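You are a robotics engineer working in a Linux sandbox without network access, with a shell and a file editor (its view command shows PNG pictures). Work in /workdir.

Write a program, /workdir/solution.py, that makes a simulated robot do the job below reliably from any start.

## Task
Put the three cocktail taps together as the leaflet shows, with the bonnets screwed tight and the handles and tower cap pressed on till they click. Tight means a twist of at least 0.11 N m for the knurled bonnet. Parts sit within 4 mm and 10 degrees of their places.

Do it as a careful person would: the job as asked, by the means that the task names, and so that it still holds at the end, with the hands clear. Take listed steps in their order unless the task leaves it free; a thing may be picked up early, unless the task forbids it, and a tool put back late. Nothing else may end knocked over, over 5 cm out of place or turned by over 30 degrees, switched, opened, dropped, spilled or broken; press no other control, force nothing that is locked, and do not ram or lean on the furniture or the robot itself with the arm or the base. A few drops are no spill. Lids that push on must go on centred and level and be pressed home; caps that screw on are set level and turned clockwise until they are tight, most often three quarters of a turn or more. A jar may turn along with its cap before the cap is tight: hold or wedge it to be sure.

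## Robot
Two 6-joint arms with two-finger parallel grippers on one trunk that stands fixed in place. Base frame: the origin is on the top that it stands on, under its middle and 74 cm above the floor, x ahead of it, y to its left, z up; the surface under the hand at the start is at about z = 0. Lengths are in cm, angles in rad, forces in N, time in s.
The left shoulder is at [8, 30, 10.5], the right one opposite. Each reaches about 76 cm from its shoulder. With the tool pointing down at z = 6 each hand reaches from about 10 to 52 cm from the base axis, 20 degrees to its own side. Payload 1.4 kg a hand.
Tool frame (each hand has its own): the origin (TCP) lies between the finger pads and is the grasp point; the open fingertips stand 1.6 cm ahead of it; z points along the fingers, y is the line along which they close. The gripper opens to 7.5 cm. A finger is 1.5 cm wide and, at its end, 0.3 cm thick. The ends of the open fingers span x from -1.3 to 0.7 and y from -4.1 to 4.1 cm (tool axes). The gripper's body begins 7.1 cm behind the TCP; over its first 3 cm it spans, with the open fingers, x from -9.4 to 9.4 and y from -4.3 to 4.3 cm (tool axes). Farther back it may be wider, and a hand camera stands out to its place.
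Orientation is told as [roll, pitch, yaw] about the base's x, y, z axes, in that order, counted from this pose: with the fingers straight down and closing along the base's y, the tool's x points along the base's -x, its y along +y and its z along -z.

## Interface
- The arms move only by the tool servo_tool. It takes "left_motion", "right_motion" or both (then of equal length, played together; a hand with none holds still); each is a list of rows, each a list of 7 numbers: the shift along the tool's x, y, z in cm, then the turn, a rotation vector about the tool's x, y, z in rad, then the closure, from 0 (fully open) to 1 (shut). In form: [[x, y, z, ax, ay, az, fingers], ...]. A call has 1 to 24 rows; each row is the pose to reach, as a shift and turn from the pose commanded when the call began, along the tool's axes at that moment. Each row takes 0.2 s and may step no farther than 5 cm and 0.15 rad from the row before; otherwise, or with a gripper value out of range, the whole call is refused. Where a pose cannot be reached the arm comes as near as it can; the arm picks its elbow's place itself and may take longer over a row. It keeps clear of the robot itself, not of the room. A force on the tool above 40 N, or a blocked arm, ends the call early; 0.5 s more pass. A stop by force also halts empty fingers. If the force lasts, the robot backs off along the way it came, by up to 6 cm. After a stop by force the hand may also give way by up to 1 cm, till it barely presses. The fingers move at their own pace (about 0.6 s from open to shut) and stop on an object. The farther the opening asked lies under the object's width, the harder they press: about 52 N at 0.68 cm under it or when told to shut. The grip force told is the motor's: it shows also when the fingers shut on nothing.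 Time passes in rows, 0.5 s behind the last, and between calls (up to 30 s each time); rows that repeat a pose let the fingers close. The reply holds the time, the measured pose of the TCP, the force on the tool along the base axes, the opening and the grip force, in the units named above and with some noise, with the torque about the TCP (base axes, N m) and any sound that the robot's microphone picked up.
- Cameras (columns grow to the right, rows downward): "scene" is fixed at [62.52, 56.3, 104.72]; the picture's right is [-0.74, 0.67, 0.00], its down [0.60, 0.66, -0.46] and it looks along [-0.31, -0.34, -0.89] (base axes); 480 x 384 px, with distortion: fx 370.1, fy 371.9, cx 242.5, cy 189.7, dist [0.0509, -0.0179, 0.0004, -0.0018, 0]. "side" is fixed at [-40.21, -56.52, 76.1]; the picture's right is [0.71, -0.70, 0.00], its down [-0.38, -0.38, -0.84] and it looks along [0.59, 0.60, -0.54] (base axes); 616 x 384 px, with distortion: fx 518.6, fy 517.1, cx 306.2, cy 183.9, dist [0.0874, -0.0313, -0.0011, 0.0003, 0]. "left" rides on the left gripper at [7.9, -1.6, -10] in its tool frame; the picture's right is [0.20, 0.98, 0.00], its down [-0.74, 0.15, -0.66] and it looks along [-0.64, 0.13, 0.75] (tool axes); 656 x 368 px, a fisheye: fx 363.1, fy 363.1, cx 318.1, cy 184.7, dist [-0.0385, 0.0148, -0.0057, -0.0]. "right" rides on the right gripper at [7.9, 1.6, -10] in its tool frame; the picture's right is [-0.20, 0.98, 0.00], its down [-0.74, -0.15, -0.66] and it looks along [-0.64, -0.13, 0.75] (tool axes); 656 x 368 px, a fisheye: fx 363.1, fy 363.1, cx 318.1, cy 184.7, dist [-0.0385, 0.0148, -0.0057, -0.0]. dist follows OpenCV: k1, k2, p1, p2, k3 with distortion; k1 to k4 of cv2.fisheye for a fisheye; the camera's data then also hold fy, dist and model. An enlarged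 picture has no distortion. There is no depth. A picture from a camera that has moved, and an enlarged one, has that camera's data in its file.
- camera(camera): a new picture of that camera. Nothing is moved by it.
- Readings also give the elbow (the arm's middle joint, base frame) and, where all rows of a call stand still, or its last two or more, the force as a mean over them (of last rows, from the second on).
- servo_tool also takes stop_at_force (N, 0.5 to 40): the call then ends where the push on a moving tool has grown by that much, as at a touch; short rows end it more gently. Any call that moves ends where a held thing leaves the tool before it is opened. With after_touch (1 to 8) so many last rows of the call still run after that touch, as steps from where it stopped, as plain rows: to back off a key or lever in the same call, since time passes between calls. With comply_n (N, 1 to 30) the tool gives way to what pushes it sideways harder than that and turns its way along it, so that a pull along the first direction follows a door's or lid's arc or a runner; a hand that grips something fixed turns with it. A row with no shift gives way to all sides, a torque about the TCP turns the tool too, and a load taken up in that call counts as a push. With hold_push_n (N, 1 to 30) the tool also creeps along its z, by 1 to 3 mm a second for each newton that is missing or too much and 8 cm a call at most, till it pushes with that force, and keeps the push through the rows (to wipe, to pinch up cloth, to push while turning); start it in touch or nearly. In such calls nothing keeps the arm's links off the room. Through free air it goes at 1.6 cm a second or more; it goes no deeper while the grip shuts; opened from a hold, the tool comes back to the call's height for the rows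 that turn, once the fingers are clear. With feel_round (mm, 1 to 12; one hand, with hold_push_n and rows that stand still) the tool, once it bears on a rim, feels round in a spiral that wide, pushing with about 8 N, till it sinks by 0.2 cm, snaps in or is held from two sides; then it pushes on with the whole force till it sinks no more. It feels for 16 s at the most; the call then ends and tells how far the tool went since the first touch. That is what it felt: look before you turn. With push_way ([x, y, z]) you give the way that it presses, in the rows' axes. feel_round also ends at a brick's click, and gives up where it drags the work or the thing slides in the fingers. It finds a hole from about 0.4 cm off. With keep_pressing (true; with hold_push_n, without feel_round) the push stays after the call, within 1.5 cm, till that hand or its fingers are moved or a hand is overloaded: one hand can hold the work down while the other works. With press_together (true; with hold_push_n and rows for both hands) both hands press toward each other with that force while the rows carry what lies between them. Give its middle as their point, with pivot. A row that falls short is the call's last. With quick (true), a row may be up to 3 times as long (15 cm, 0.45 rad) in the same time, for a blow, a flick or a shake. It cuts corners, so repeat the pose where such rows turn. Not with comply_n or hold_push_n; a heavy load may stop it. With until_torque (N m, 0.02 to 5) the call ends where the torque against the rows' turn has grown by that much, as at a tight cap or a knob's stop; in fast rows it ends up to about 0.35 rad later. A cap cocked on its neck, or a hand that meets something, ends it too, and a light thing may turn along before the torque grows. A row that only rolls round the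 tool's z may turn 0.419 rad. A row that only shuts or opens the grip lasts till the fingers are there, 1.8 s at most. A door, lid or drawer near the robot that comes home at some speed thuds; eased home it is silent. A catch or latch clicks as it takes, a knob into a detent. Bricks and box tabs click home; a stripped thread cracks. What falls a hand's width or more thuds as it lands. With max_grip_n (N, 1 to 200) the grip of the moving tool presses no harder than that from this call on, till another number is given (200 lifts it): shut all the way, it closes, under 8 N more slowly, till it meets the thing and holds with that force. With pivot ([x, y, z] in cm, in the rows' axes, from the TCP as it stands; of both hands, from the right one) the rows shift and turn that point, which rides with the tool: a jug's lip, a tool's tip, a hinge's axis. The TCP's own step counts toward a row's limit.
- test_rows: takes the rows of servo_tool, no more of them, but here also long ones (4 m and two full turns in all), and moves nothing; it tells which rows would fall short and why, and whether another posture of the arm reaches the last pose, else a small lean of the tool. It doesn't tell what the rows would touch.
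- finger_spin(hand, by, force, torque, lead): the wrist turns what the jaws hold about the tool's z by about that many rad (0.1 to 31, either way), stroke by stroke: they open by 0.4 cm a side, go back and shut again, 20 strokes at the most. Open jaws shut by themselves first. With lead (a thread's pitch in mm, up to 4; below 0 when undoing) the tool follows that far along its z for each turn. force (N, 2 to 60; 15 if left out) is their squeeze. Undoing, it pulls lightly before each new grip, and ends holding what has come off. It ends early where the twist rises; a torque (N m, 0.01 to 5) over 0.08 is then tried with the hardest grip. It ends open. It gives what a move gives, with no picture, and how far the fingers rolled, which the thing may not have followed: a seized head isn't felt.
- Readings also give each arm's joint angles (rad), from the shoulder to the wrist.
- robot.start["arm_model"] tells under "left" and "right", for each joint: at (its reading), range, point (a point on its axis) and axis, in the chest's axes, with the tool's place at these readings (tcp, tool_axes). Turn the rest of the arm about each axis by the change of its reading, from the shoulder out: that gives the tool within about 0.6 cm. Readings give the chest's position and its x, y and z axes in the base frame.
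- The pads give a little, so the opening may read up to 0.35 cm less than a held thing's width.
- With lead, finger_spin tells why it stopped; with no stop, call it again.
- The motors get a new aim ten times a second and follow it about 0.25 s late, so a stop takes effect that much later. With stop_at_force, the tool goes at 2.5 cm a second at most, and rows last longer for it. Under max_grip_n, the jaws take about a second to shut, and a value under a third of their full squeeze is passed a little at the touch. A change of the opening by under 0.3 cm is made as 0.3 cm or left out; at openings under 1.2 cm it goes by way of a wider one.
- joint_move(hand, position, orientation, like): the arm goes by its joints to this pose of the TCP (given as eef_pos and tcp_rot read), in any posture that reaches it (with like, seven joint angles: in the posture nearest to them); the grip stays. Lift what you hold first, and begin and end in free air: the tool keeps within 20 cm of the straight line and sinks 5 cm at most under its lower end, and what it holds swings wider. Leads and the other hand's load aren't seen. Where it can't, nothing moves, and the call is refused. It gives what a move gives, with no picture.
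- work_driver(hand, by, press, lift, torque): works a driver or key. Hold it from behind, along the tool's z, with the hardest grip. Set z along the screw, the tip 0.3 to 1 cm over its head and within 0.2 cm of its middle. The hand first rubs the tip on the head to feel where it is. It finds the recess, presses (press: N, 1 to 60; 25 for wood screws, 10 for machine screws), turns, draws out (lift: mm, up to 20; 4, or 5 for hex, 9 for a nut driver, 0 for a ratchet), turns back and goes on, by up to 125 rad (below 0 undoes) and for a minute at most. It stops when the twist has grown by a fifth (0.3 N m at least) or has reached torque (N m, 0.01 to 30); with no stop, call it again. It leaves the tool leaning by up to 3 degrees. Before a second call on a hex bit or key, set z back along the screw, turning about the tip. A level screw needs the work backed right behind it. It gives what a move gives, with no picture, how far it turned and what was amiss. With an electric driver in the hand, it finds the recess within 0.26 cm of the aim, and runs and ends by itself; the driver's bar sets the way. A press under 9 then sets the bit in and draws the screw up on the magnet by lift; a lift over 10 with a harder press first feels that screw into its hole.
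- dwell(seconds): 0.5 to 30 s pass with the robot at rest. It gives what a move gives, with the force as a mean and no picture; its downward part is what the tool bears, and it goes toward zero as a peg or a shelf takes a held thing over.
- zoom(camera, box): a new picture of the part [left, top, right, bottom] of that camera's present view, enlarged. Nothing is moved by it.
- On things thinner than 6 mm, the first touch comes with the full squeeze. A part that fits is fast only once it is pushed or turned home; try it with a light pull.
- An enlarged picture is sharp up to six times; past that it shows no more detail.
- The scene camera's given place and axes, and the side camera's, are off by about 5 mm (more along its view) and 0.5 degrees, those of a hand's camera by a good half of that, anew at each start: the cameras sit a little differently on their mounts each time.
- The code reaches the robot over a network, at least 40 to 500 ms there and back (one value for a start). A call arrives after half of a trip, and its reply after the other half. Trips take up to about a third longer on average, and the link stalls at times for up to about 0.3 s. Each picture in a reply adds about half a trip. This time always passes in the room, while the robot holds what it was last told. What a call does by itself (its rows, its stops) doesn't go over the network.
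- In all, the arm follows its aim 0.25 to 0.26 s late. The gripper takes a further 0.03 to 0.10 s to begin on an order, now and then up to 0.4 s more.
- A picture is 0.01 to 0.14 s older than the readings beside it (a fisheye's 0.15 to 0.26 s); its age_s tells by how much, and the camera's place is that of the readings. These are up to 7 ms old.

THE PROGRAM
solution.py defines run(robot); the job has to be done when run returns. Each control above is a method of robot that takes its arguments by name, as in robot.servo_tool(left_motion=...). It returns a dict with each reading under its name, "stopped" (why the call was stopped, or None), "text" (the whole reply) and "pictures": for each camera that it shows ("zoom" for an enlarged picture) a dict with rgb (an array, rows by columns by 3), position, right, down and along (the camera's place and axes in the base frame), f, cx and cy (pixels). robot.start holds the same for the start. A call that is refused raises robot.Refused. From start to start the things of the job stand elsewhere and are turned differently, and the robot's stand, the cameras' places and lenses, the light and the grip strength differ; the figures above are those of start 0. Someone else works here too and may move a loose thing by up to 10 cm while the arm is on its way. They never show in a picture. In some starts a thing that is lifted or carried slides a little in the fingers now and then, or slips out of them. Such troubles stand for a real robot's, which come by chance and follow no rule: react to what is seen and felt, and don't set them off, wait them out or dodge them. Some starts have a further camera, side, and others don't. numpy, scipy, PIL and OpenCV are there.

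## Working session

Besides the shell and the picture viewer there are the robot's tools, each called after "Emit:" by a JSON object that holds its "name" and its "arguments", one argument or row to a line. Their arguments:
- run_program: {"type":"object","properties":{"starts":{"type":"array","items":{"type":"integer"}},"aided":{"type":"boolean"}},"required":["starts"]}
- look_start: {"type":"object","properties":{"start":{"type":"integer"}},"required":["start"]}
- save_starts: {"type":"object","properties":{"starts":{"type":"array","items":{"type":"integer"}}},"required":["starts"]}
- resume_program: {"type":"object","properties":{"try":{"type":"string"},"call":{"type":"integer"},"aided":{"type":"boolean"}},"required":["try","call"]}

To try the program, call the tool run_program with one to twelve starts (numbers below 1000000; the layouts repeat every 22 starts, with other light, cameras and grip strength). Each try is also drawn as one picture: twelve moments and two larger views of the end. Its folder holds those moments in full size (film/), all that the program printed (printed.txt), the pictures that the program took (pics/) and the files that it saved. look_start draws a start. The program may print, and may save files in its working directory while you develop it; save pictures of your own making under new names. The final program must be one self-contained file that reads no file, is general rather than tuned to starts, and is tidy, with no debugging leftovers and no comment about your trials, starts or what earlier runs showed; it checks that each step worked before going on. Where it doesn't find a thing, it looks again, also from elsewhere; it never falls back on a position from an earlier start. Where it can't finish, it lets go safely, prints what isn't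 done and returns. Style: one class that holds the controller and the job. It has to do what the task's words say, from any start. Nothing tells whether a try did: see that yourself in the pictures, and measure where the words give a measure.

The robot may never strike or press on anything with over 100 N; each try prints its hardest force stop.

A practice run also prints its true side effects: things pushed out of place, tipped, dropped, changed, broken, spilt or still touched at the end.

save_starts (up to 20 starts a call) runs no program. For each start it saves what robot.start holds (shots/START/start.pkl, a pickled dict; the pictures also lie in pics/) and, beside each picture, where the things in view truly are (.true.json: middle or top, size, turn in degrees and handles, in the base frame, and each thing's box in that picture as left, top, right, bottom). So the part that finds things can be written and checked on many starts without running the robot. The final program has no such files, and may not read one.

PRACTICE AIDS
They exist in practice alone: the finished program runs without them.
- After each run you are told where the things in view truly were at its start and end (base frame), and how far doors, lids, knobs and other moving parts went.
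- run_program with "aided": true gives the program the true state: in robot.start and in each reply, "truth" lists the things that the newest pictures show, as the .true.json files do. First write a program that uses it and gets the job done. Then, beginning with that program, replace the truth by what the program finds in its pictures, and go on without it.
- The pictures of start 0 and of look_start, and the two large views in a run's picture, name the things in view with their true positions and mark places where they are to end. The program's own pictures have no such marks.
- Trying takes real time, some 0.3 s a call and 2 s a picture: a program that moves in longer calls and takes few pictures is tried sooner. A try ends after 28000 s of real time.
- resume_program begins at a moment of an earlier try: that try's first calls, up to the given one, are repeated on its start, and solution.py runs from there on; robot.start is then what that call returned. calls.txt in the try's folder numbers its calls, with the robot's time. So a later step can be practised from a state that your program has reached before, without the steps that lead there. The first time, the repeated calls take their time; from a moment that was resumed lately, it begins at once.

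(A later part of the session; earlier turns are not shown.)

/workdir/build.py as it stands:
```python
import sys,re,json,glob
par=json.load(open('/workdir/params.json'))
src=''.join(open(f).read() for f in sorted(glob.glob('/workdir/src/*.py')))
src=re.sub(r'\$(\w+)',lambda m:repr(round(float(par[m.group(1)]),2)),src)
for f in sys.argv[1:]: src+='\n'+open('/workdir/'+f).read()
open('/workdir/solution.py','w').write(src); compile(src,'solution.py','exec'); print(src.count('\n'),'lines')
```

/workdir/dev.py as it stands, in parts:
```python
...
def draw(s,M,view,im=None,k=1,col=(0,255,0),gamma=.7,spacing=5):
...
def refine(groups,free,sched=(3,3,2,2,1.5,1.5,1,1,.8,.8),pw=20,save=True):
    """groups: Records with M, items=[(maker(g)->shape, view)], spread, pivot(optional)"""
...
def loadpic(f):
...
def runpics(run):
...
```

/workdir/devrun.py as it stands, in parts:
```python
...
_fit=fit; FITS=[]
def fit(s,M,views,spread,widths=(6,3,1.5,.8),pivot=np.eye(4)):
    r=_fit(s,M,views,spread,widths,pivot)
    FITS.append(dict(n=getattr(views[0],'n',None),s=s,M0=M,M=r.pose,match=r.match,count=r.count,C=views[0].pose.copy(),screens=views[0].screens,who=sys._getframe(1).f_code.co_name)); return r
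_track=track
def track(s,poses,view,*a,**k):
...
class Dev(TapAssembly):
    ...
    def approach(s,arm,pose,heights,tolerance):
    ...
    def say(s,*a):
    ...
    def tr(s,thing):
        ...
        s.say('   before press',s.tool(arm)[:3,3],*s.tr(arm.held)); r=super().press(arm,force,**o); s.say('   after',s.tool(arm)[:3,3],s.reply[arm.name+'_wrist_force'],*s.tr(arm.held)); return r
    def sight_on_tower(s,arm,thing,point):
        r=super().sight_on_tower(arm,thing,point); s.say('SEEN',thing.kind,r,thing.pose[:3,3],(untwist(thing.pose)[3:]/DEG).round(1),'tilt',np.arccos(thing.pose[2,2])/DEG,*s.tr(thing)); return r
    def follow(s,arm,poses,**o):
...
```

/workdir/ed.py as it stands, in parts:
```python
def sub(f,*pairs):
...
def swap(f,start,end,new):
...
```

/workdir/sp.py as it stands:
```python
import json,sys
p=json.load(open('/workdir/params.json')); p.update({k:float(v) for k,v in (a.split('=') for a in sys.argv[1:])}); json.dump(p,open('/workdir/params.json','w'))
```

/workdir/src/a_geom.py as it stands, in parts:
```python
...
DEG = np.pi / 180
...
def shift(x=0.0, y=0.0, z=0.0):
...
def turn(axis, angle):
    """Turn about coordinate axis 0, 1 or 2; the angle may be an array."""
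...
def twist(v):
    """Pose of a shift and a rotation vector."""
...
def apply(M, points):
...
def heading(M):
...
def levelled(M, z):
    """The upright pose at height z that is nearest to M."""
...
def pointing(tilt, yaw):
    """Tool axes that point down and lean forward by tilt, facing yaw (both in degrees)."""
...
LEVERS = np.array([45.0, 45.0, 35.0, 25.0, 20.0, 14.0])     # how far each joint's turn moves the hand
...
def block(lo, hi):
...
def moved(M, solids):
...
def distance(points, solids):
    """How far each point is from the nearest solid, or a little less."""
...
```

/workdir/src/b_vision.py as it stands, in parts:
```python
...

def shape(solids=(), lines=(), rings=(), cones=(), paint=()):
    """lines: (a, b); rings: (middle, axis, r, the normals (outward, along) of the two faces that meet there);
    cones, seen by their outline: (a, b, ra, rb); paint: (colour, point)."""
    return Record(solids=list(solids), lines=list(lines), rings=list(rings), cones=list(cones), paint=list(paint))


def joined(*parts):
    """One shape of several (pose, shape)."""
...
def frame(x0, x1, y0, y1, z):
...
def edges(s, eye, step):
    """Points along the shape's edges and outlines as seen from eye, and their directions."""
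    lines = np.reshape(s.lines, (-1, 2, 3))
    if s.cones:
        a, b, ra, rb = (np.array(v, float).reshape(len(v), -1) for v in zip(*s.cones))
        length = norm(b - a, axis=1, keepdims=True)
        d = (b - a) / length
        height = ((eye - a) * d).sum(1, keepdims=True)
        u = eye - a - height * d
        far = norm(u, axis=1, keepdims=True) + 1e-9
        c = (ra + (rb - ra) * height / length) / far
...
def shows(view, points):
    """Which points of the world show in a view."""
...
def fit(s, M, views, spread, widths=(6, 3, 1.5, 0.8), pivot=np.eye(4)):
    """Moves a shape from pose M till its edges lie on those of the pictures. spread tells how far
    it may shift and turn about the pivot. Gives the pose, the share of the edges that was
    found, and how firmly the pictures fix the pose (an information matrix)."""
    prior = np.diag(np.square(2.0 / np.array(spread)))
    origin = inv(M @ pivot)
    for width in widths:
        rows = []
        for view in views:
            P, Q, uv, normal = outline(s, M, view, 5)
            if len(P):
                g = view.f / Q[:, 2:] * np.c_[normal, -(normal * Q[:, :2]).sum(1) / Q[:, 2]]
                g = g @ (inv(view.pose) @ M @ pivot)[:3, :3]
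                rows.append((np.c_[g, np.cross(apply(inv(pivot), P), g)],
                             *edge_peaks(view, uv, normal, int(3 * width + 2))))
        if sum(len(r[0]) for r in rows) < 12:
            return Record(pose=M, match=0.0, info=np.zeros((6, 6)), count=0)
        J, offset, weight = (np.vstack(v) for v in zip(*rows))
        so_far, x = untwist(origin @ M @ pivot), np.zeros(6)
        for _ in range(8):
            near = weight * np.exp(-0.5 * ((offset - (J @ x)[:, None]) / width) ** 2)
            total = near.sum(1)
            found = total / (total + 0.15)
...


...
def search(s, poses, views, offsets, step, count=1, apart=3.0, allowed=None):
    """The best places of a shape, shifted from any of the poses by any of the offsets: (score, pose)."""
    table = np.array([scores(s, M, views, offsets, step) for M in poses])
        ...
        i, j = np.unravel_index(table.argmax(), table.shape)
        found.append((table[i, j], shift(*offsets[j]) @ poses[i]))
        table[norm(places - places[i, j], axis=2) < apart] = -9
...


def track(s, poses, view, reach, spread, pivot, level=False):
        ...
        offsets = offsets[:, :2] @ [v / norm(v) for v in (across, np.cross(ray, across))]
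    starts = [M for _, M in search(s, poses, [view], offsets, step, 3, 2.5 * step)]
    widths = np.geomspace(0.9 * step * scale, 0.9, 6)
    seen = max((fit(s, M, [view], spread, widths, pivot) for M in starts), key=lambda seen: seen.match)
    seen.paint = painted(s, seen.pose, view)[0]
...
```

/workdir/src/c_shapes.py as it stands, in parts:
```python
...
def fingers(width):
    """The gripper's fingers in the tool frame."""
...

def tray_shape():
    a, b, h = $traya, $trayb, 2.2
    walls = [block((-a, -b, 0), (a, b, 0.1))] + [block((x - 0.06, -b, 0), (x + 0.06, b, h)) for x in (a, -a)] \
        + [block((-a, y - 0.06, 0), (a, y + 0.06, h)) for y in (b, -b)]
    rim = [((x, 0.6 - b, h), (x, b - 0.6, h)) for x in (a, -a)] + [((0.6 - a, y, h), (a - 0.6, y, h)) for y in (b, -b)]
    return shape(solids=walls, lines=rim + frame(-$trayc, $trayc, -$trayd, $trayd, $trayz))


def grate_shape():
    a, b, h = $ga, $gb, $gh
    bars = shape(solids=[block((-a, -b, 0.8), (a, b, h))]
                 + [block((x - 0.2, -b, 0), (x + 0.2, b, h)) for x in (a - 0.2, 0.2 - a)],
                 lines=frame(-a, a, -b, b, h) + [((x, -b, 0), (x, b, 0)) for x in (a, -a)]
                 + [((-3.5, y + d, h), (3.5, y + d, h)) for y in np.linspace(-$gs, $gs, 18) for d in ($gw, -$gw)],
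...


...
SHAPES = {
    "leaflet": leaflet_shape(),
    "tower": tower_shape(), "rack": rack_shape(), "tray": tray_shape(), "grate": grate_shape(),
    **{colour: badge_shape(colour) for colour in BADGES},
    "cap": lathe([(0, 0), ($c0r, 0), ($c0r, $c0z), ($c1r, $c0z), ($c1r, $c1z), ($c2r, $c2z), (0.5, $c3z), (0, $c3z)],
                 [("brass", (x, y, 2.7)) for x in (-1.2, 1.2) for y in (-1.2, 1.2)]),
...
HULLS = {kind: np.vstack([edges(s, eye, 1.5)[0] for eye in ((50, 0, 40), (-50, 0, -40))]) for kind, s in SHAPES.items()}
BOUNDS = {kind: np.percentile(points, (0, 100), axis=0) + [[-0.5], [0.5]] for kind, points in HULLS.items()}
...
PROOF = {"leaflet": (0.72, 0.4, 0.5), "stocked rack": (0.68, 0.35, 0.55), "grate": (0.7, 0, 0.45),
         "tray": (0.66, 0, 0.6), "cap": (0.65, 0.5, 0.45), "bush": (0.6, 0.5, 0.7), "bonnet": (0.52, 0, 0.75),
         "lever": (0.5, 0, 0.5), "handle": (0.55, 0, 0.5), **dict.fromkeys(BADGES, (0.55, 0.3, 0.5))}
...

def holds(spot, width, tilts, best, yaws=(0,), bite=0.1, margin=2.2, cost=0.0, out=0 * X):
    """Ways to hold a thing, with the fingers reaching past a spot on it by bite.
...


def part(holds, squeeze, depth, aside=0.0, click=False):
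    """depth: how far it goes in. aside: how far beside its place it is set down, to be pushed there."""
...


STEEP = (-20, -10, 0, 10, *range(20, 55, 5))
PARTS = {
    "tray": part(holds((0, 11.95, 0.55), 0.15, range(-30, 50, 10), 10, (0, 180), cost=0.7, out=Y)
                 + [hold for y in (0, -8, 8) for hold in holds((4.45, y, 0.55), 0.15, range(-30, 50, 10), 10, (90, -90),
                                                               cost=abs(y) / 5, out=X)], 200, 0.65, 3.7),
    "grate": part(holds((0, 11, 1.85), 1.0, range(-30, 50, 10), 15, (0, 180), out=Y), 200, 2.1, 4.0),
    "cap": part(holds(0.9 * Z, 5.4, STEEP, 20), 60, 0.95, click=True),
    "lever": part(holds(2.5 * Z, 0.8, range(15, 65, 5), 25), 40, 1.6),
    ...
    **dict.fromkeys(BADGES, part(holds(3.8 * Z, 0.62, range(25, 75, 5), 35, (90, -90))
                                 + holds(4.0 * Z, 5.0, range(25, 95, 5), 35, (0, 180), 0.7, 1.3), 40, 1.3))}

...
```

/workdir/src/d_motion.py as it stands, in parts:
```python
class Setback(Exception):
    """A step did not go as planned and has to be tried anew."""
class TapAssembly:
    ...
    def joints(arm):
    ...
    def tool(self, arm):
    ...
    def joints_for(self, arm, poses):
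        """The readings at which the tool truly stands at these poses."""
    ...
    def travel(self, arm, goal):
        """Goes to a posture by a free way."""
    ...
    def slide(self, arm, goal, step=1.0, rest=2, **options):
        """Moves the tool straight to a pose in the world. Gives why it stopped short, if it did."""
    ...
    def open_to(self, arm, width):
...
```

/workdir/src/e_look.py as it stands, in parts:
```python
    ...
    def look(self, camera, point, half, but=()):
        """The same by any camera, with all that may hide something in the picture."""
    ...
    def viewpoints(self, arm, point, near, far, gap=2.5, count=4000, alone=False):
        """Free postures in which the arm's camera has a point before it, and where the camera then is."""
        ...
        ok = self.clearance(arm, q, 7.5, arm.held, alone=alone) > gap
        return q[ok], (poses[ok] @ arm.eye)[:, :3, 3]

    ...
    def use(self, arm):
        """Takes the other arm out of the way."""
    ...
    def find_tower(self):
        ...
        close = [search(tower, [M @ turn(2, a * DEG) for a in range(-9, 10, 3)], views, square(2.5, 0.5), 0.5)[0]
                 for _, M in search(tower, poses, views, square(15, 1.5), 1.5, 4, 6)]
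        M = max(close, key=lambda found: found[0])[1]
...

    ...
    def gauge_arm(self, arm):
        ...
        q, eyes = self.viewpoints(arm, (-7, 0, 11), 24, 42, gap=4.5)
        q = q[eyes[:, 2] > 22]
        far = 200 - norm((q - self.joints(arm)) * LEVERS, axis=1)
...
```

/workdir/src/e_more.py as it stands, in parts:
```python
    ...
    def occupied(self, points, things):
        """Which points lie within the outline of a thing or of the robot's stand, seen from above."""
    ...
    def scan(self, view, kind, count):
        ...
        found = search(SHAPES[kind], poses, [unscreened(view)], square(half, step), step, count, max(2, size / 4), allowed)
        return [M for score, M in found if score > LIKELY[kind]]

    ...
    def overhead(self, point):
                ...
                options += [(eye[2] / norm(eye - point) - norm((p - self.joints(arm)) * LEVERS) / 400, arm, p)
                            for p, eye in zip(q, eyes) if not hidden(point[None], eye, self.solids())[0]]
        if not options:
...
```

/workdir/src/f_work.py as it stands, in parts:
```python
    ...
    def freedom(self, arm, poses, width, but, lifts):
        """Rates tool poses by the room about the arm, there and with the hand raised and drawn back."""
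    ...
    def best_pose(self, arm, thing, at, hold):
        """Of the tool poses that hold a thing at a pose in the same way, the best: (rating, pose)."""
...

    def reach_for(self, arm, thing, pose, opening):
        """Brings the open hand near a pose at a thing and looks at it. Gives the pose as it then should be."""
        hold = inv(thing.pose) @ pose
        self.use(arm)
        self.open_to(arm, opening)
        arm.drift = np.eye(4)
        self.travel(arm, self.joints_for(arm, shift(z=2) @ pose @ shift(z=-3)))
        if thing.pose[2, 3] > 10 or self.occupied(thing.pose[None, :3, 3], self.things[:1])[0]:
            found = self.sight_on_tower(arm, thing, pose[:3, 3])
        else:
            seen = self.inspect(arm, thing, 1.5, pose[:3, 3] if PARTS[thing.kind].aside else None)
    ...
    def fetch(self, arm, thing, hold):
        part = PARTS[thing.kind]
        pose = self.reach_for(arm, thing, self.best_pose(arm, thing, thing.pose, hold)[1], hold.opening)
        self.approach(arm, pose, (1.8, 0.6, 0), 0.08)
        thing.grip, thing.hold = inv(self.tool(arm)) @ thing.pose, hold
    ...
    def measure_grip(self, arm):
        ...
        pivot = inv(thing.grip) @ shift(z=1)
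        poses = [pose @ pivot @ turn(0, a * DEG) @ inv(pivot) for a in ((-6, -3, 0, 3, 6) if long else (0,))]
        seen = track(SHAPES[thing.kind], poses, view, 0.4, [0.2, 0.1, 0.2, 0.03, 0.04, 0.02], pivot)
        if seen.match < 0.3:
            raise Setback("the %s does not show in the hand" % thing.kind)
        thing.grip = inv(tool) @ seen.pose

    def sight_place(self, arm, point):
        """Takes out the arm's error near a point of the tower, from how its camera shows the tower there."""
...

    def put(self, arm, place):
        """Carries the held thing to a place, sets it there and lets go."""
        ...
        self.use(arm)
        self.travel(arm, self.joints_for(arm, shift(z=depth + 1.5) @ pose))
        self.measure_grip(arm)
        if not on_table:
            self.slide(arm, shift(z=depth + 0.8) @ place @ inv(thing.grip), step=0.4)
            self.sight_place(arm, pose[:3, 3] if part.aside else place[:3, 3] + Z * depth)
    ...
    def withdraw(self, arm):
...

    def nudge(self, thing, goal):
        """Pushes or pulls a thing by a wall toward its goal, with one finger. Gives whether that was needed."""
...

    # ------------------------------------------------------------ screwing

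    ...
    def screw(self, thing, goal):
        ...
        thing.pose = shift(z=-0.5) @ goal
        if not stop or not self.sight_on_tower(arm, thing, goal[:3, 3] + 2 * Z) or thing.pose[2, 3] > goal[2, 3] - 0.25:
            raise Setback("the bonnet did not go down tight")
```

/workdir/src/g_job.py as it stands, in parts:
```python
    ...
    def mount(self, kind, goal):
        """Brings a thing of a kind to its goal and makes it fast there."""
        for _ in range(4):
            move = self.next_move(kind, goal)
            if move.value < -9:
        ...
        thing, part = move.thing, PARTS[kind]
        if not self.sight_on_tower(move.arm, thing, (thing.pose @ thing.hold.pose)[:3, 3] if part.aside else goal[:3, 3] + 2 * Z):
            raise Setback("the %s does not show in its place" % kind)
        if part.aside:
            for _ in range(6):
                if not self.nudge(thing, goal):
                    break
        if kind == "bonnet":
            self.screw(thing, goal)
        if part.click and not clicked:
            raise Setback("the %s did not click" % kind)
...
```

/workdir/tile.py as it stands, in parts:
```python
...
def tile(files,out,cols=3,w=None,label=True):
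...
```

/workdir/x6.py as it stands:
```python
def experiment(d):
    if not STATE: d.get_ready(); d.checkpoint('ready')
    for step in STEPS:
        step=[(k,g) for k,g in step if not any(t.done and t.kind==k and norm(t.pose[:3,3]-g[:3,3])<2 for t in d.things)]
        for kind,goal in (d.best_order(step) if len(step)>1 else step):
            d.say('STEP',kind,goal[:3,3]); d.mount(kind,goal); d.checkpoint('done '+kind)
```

View /workdir/view/a.png

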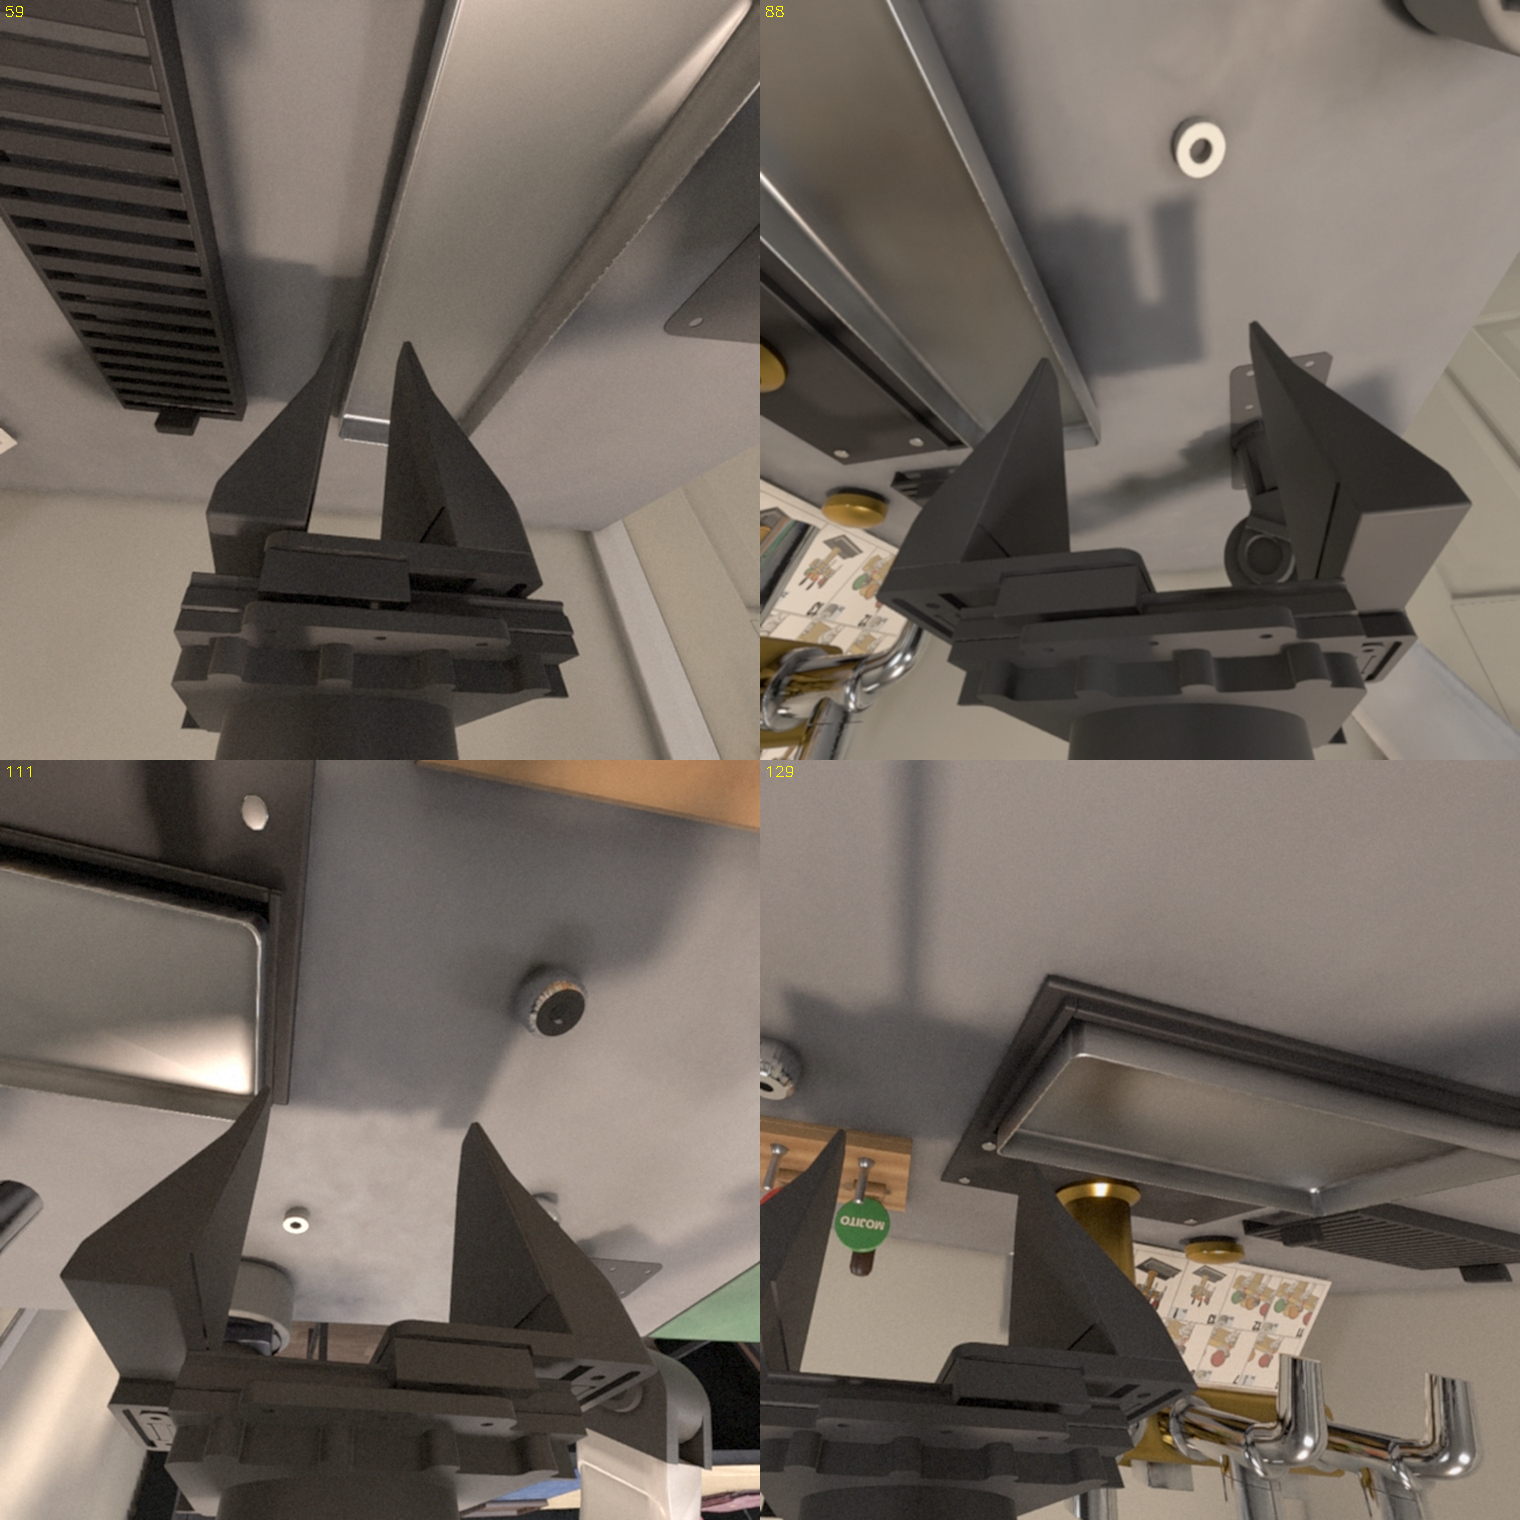

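```bash
cd /workdir; cat > e1.py <<'EOF'
from ed import *
sub('src/b_vision.py',
('''def shape(solids=(), lines=(), rings=(), cones=(), paint=()):
    """lines: (a, b); rings: (middle, axis, r, the normals (outward, along) of the two faces that meet there);
    cones, seen by their outline: (a, b, ra, rb); paint: (colour, point)."""
    return Record(solids=list(solids), lines=list(lines), rings=list(rings), cones=list(cones), paint=list(paint))
''','''def shape(solids=(), lines=(), soft=(), rings=(), cones=(), paint=()):
    """lines: (a, b); soft: lines that look sharp only from afar; rings: (middle, axis, r, the normals (outward,
    along) of the two faces that meet there); cones, seen by their outline: (a, b, ra, rb); paint: (colour, point)."""
    return Record(solids=list(solids), lines=list(lines), soft=list(soft), rings=list(rings), cones=list(cones),
                  paint=list(paint))
'''),
("lines = np.reshape(s.lines, (-1, 2, 3))","lines = np.reshape(s.lines + (s.soft if norm(eye) > 45 else []), (-1, 2, 3))"),
('''pivot=np.eye(4)):
    """Moves a shape from pose M till its edges lie on those of the pictures. spread tells how far
    it may shift and turn about the pivot. Gives the pose, the share of the edges that was
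    found, and how firmly the pictures fix the pose (an information matrix)."""''','''pivot=np.eye(4), expected=None):
    """Moves a shape from pose M till its edges lie on those of the pictures. spread tells how far it may
    shift and turn about the pivot, from M or from where it is expected. Gives the pose, the share of
    the edges that was found, and how firmly the pictures fix the pose (an information matrix)."""'''),
("origin = inv(M @ pivot)","origin = inv((M if expected is None else expected) @ pivot)"),
("any of the offsets: (score, pose).","any of the offsets: (score, place, pose)."),
("shift(*offsets[j]) @ poses[i]))","shift(*offsets[j]) @ poses[i], poses[i]))"),
('''    starts = [M for _, M in search(s, poses, [view], offsets, step, 3, 2.5 * step)]
''','''    starts = search(s, poses, [view], offsets, step, 3, 2.5 * step)
'''),
("max((fit(s, M, [view], spread, widths, pivot) for M in starts), key","max((fit(s, M, [view], spread, widths, pivot, pose) for _, M, pose in starts), key"))
sub('src/e_look.py',("for _, M in search(tower, poses","for _, M, _ in search(tower, poses"),
("return q[ok], (poses[ok] @ arm.eye)[:, :3, 3]","return q[ok], poses[ok] @ arm.eye"),
("q = q[eyes[:, 2] > 22]","q = q[eyes[:, 2, 3] > 22]"))
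sub('src/e_more.py',("for score, M in found","for score, M, _ in found"),
("for p, eye in zip(q, eyes) if","for p, eye in zip(q, eyes[:, :3, 3]) if"))
swap('src/c_shapes.py','def tray_shape','def grate_shape','''def tray_shape():
    a, b, h = $traya, $trayb, 2.2
    walls = [block((-a, -b, 0), (a, b, 0.15))] + [block((x, -b, 0), (x + 0.15, b, h)) for x in (a - 0.15, -a)] \\
        + [block((-a, y, 0), (a, y + 0.15, h)) for y in (b - 0.15, -b)]

    def sides(a, b, z):
        return [((x, 0.6 - b, z), (x, b - 0.6, z)) for x in (a, -a)] + [((0.6 - a, y, z), (a - 0.6, y, z)) for y in (b, -b)]

    return shape(solids=walls, lines=sides($rima, $rimb, h) + sides(a, b, $trayl),
                 soft=frame(-$trayc, $trayc, -$trayd, $trayd, 0.15))


''')
swap('src/c_shapes.py','def holds(','def part(','''def holds(spot, width, tilts, best, yaws=(0,), bite=0.1, floor=0.12, margin=2.2, cost=0.0, out=0 * X):
    """Ways to hold a thing, with the fingers reaching past a spot on it by bite, but no lower than floor.
    out leads away from the thing where it is held by a wall."""
    ways = []
    for tilt, yaw in product(tilts, yaws):
        pose = shift(*spot) @ pointing(tilt, yaw) @ shift(-np.clip(tilt / 100, -0.3, 0.15), 0, bite - 1.6)
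        lowest = apply(pose, [(0.6, 0, 1.6), (-0.65, 0, 1.5), (-1.3, 0, 0.7)])[:, 2].min()
        ways.append(Record(pose=shift(z=max(floor - lowest, 0)) @ pose, width=width, opening=min(width + margin, 7.5),
                           cost=cost + 0.03 * abs(tilt - best), out=out))
    return ways


''')
swap('src/c_shapes.py','    "tray": part(','    "cap": part(','''    "tray": part(holds((0, 11.87, 0), 0.35, LOW, 10, (0, 180), floor=0.65, cost=0.7, out=Y)
                 + [hold for y in (0, -8, 8) for hold in holds((4.37, y, 0), 0.35, LOW, 10, (90, -90), floor=0.65,
                                                               cost=abs(y) / 5, out=X)], 200, 0.63, 3.7),
    "grate": part(holds((0, 11, 1.85), 1.05, LOW, 15, (0, 180), floor=1.7, out=Y), 200, 2.05, 4.0),
''')
sub('src/c_shapes.py',("STEEP = (-20, -10, 0, 10, *range(20, 55, 5))","LOW, STEEP = range(-30, 50, 10), (-20, -10, 0, 10, *range(20, 55, 5))"),
("(0, 180), 0.7, 1.3), 40","(0, 180), 0.7, margin=1.3), 40"))
sub('src/f_work.py',
('''        pose = self.reach_for(arm, thing, self.best_pose(arm, thing, thing.pose, hold)[1], hold.opening)
''','''        pose = self.best_pose(arm, thing, thing.pose, hold)[1]
        thing.pose = pose @ inv(hold.pose)
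        pose = self.reach_for(arm, thing, pose, hold.opening)
'''),
('''        if thing.pose[2, 3] > 10 or self.occupied(thing.pose[None, :3, 3], self.things[:1])[0]:
            found = self.sight_on_tower(arm, thing, pose[:3, 3])
''','''        if self.on_tower(thing):
            self.sight_place(arm, pose[:3, 3])
            found = PARTS[thing.kind].aside or self.sight_on_tower(arm, thing)
'''),
('''    def reach_for(self''','''    def on_tower(self, thing):
        return not thing.lost and distance(thing.pose[None, :3, 3] * [1, 1, 0], [block((-20, -14, 0), (4, 14, 1))]) < 0.1

    def reach_for(self'''))
swap('src/f_work.py','    def sight_place(','    def put(','''    def sight_place(self, arm, point, but=None):
        """Takes out the arm's error near a point of the tower, from how its camera shows the tower there."""
        marks = self.things[:1] + [thing for thing in self.things if thing.kind in ("tray", "grate") and point[2] < 10
                                   and self.on_tower(thing) and thing is not but and thing is not arm.held]
        view = self.look(arm, point, 10 if point[2] > 10 else 20, marks)
        seen = track(joined(*[(thing.pose, SHAPES[thing.kind]) for thing in marks]), [np.eye(4)], view, 0.8,
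                     [0.3] * 3 + [0.012] * 3, shift(*point))
        if seen.match < 0.55:
            raise Setback("the tower does not show as it should")
        arm.drift = inv(seen.pose) @ arm.drift

    def sight_on_tower(self, arm, thing):
        """Finds just how a small thing sits on the tower. Gives whether it is about where it should be."""
        lo, hi = BOUNDS[thing.kind]
        middle = shift(*(lo + hi) / 2)
        view = self.look(arm, (thing.pose @ middle)[:3, 3], norm(hi - lo) / 2 + 1, [thing])
        seen = track(SHAPES[thing.kind], [shift(z=z) @ thing.pose for z in (-0.5, 0, 0.5, 1)], view, 0.15,
                     [0.08, 0.08, 0.5, 0.03, 0.03, 0.01], middle, level=True)
        if seen.match < PROOF[thing.kind][0] - 0.1:
            return False
        thing.pose = seen.pose
        return True

    def face(self, thing):
        """Brings the camera of a free hand to where it shows most of a thing. Gives its arm."""
        points = apply(thing.pose, HULLS[thing.kind])
        points, solids, options = points[::1 + len(points) // 40], self.solids([thing]), []
        for arm in self.arms:
            own = moved(inv(arm.eye), fingers(7.5).solids)
            for q, eye in zip(*self.viewpoints(arm, points.mean(0), 20, 32, alone=True)):
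                view = Record(pose=eye, f=363, middle=np.array([340, 170]), size=(680, 340), screens=solids + moved(eye, own))
                options.append((shows(view, points).mean() + self.random.uniform(0, 0.05)
                                - norm((q - self.joints(arm)) * LEVERS) / 500, arm, q))
        _, arm, q = max(options, key=lambda option: option[0])
        self.go_and_look(arm, q)
        return arm

    def sight_long(self, thing, goal):
        """Finds how the tray or the grate lies: in its place, on the rim of that, or with one side on the rim."""
        arm, half, rim = self.face(thing), BOUNDS[thing.kind][1] - 0.5, PARTS[thing.kind].depth
        flat = levelled(thing.pose, goal[2, 3])
        poses = [flat, shift(z=rim) @ flat]
        for out in (X, -X, Y, -Y):
            span = 2 * abs(out @ half) - max((flat[:3, 3] - goal[:3, 3]) @ flat[:3, :3] @ out, 0)
            poses.append(flat @ twist(np.r_[-out * half, np.cross(out, Z) * rim / span]) @ shift(*out * half))
        self.sight_place(arm, goal[:3, 3], thing)
        seen = track(SHAPES[thing.kind], poses, self.look(arm, flat[:3, 3] + Z, 16, [thing]), 1.2,
                     [0.5, 0.5, 0.2, 0.015, 0.03, 0.04], shift(z=1.5), level=True)
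        if seen.match < 0.6:
            raise Setback("the %s does not show where it was put" % thing.kind)
        thing.pose = seen.pose

''')
sub('src/e_more.py',('''        self.use(arm)
        self.open_to(arm, 7.5)
        arm.drift = np.eye(4)
        self.travel(arm, q)
        return [arm]
''','''        self.go_and_look(arm, q)
        return [arm]

    def go_and_look(self, arm, q):
        self.use(arm)
        arm.drift = np.eye(4)
        self.travel(arm, q)
        self.open_to(arm, 7.5)
'''))
swap('src/f_work.py','    def nudge(','    # ------------------------------------------------------------ screwing','''    def push_home(self, thing, goal):
        for _ in range(8):
            self.sight_long(thing, goal)
            goal = max((goal, goal @ turn(2, np.pi)), key=lambda M: M[:3, 0] @ thing.pose[:3, 0])
            corners = list(product(*(BOUNDS[thing.kind] * [1, 1, 0]).T))
            off = apply(thing.pose, corners) - apply(goal, corners)
            if off[:, 2].max() < 0.35 and norm(off.mean(0)[:2]) < 0.28:
                return
            self.nudge(thing, goal)
        raise Setback("the %s does not settle in its place" % thing.kind)

    def nudge(self, thing, goal):
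        """Pushes or pulls a thing by a wall toward its goal, with one finger. Small sideways errors come first."""
        options = []
        for hold, half, way in product(PARTS[thing.kind].holds, turn(2, [0, np.pi]), (-1, 1)):
            out, spot = half[:3, :3] @ hold.out, (half @ hold.pose @ shift(z=1.5))[:3, 3]
            need = way * (apply(goal, spot) - apply(thing.pose, spot)) @ goal[:3, :3] @ out
            beyond = 4.2 + hold.width / 2 if way < 0 else 3.75 - hold.width / 2
            if need > 0.1:
                sideways = 0.13 < need < 1.5 and hold.out[1] > 0
                options.append((need + 0.1, way * goal[:3, :3] @ out, hold.cost - 8 * min(need, 0.6) - 6 * sideways,
                                thing.pose @ shift(*(out * beyond + 0.4 * Z)) @ half @ hold.pose))
        if not options:
            raise Setback("the %s lies askew in its place" % thing.kind)
        need, way, cost, touch = (np.array(v) for v in zip(*options))
        begin, end = touch.copy(), touch.copy()
        begin[:, :3, 3] -= 0.6 * way
        end[:, :3, 3] += need[:, None] * way
        free = np.array([np.minimum(self.freedom(arm, begin, 7.5, [thing], [(0, 0), (2.5, 0), (2, 3)]),
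                                    self.freedom(arm, end, 7.5, [thing], [(0, 0), (2, 3)])) for arm in self.arms])
        value = np.where(free > 0, free - cost, -99)
        if value.max() < -9:
            raise Setback("no finger gets at the %s to push it" % thing.kind)
        i, j = np.unravel_index(value.argmax(), value.shape)
        arm = self.arms[i]
        self.approach(arm, self.reach_for(arm, thing, begin[j], 7.5), (2.0, 0), 0.15)
        for _ in range(2):
            if self.slide(arm, end[j], step=0.3, stop_at_force=10):
                break
        self.slide(arm, shift(*(-0.3 * way[j])) @ self.tool(arm))
        self.withdraw(arm)
        thing.pose = shift(*(need[j] - 0.1) * way[j]) @ thing.pose

''')
sub('src/f_work.py',
('''        if not stop or not self.sight_on_tower(arm, thing, goal[:3, 3] + 2 * Z) or thing.pose''','''        self.sight_place(arm, goal[:3, 3])
        if not stop or not self.sight_on_tower(arm, thing) or thing.pose'''),
('''        thing.grip = inv(tool) @ seen.pose
''','''        if long:        # its droop is left as it is
            grip = shift(*(pose @ pivot)[:3, 3])
            sag = Rotation.align_vectors([pose[:3, 2]], [seen.pose[:3, 2]])[0].as_rotvec()
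            seen.pose = grip @ twist(np.r_[0, 0, 0, sag]) @ inv(grip) @ seen.pose
        thing.grip = inv(tool) @ seen.pose
'''),
('''        poses = [pose @ pivot @ turn(0, a * DEG) @ inv(pivot) for a in ((-6, -3, 0, 3, 6) if long else (0,))]
''','''        poses = [pose @ pivot @ turn(0, a * DEG) @ inv(pivot) for a in (range(-8, 9, 2) if long else (0,))]
'''),
("self.travel(arm, self.joints_for(arm, shift(z=depth + 1.5) @ pose))","self.travel(arm, self.joints_for(arm, shift(z=depth + 1.5 + 1.5 * bool(part.aside)) @ pose))"),
("self.slide(arm, shift(z=depth + 0.8) @ place","self.slide(arm, shift(z=depth + 0.8 + 1.5 * bool(part.aside)) @ place"))
swap('src/g_job.py','        if not self.sight_on_tower(move.arm','        if kind == "bonnet"','''        if part.aside:
            self.push_home(thing, goal)
        else:
            self.sight_place(move.arm, goal[:3, 3] + Z * part.depth)
            if not self.sight_on_tower(move.arm, thing):
                raise Setback("the %s does not show in its place" % kind)
''')
sub('src/g_job.py',('''        for _ in range(4):
            move =''','''        if kind == "grate":
            goal = levelled(next(thing.pose for thing in self.things if thing.kind == "tray"), goal[2, 3])
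        for _ in range(4):
            move ='''))
sub('devrun.py',("def fit(s,M,views,spread,widths=(6,3,1.5,.8),pivot=np.eye(4)):\n    r=_fit(s,M,views,spread,widths,pivot)","def fit(s,M,views,*a,**k):\n    r=_fit(s,M,views,*a,**k)"),
("""    def sight_on_tower(s,arm,thing,point):
        r=super().sight_on_tower(arm,thing,point); s.say(""","""    def nudge(s,thing,goal):
        a=thing.pose[:3,3].copy(); super().nudge(thing,goal); s.say('nudged',thing.pose[:3,3]-a)
    def sight_long(s,thing,goal):
        super().sight_long(thing,goal); s.say('SEEN',thing.kind,thing.pose[:3,3],'up',thing.pose[:2,2]/DEG,'yaw',heading(thing.pose)/DEG,*s.tr(thing))
    def sight_on_tower(s,arm,thing):
        r=super().sight_on_tower(arm,thing); s.say("""))
EOF
python3 e1.py; python3 sp.py rima=4.45 rimb=11.95 trayl=0.2; python3 build.py devrun.py x6.py
cat > t5.py <<'EOF'
from dev import *
run='/workdir/runs/022_start0'; L,P=runpics(run); G=[]
for F in L['fits']:
    if F['n'] in (59,71,83,88,95,101,108,111,118,122,129,133,140,145,152):
        v=loadpic(P[F['n']]); v.pose=F['C']; v.screens=F['screens']
        G.append(Record(M=F['M'],items=[(lambda g:g['SHAPES']['tray'],v)],spread=[.5,.5,.5,.05,.05,.05],n=F['n']))
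g=refine(G,['rima','rimb','trayl'],save=False)
for x in G: print(x.n,x.M[:3,3],x.M[:2,2]/DEG)
tile([cv2.resize(draw(g['SHAPES']['tray'],x.M,x.items[0][1]),(600,600)) for x in G if x.n in (59,88,108,122,129,152)],'view/a.png',3)
EOF
python3 t5.py
```

```text
1630 lines
{'rima': 4.528, 'rimb': 12.042, 'trayl': 0.184}
[0.8  0.76 0.82 0.82 0.81 0.84 0.8  0.8  0.82 0.8  0.74 0.79 0.84 0.66 0.81]
59 [-18.761  28.426  -0.143] [-0.592  0.39 ]
71 [-15.977   0.337   2.724] [1.834 0.317]
83 [-15.699  -1.594   0.676] [-3.998 -0.059]
88 [-16.229  -0.952   1.526] [ 2.472 -0.272]
95 [-12.651  -0.037   1.42 ] [3.439 1.657]
101 [-12.518  -0.216   1.185] [-0.406  0.871]
108 [-12.026  -0.464   0.769] [-0.781  1.892]
111 [-12.394  -0.085   0.244] [0.181 2.191]
118 [-12.209  -0.155   0.313] [-0.056  2.125]
122 [-12.112  -0.19    1.017] [0.504 1.702]
129 [-11.968  -0.001   0.657] [0.355 0.098]
133 [-12.089   0.12    0.468] [-0.036 -0.053]
140 [-12.767   0.045   0.305] [ 1.008 -3.836]
145 [-12.547  -0.493  -1.124] [-4.637 -1.249]
152 [-11.676  -0.727   0.093] [-2.544  0.235]
```

View /workdir/view/a.png

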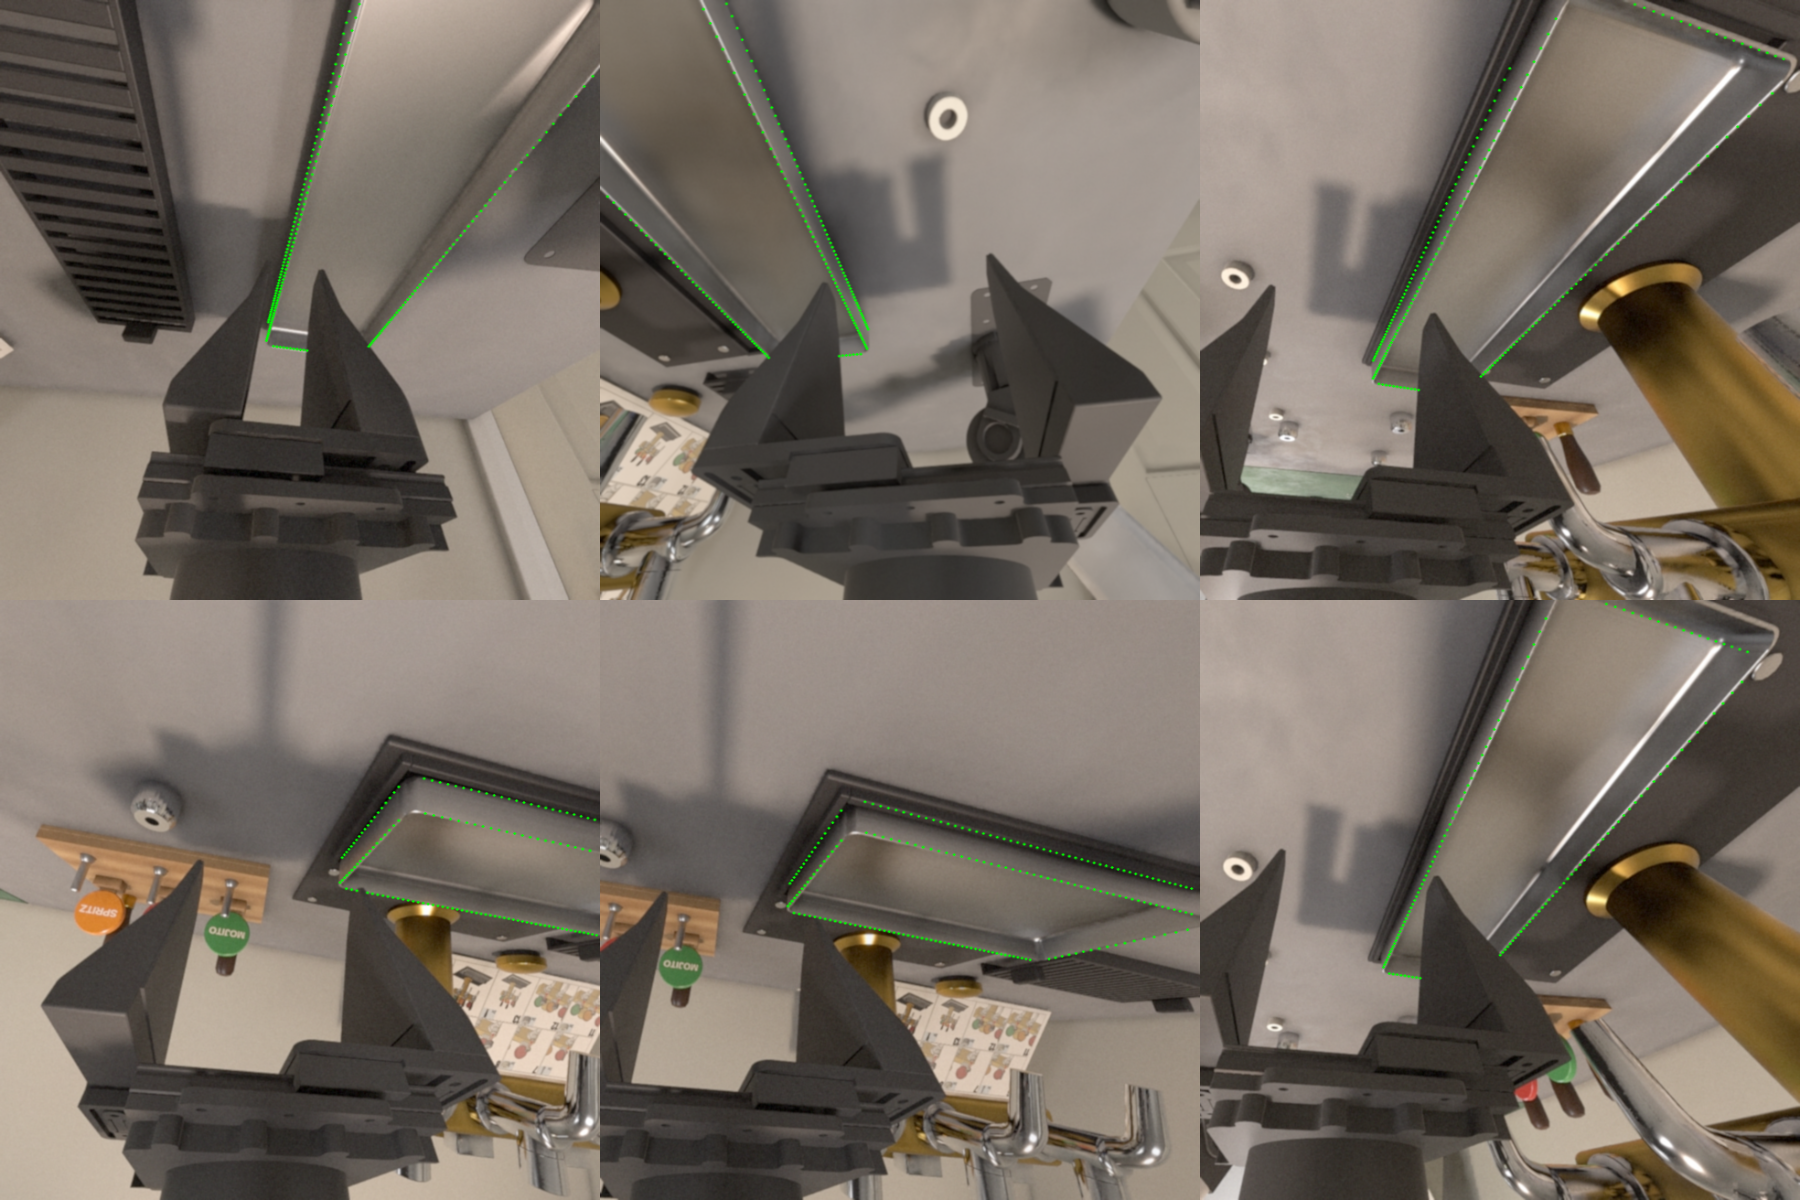

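```bash
cd /workdir; python3 sp.py rima=4.49 rimb=11.99 trayl=0.18; python3 build.py devrun.py x6.py
cat > lg.sh <<'EOF'
#!/bin/bash
# lg.sh RUNDIRPATTERN [from-call] [to-call]
for d in runs/$1*; do echo "=== $d"; grep -v "INSPECT.*\(scene\|side\)\|scan \|learn " $d/log.txt | awk -v a=${2:-0} -v b=${3:-99999} '{ if (match($0,/^\[[0-9]+ /)) n=substr($0,2,RLENGTH-2)+0; if (n>=a && n<=b) print }' | sed 's/  */ /g; s/\[ /[/g' | cut -c1-${W:-200}; done
EOF
chmod +x lg.sh
```

```text
1630 lines
```

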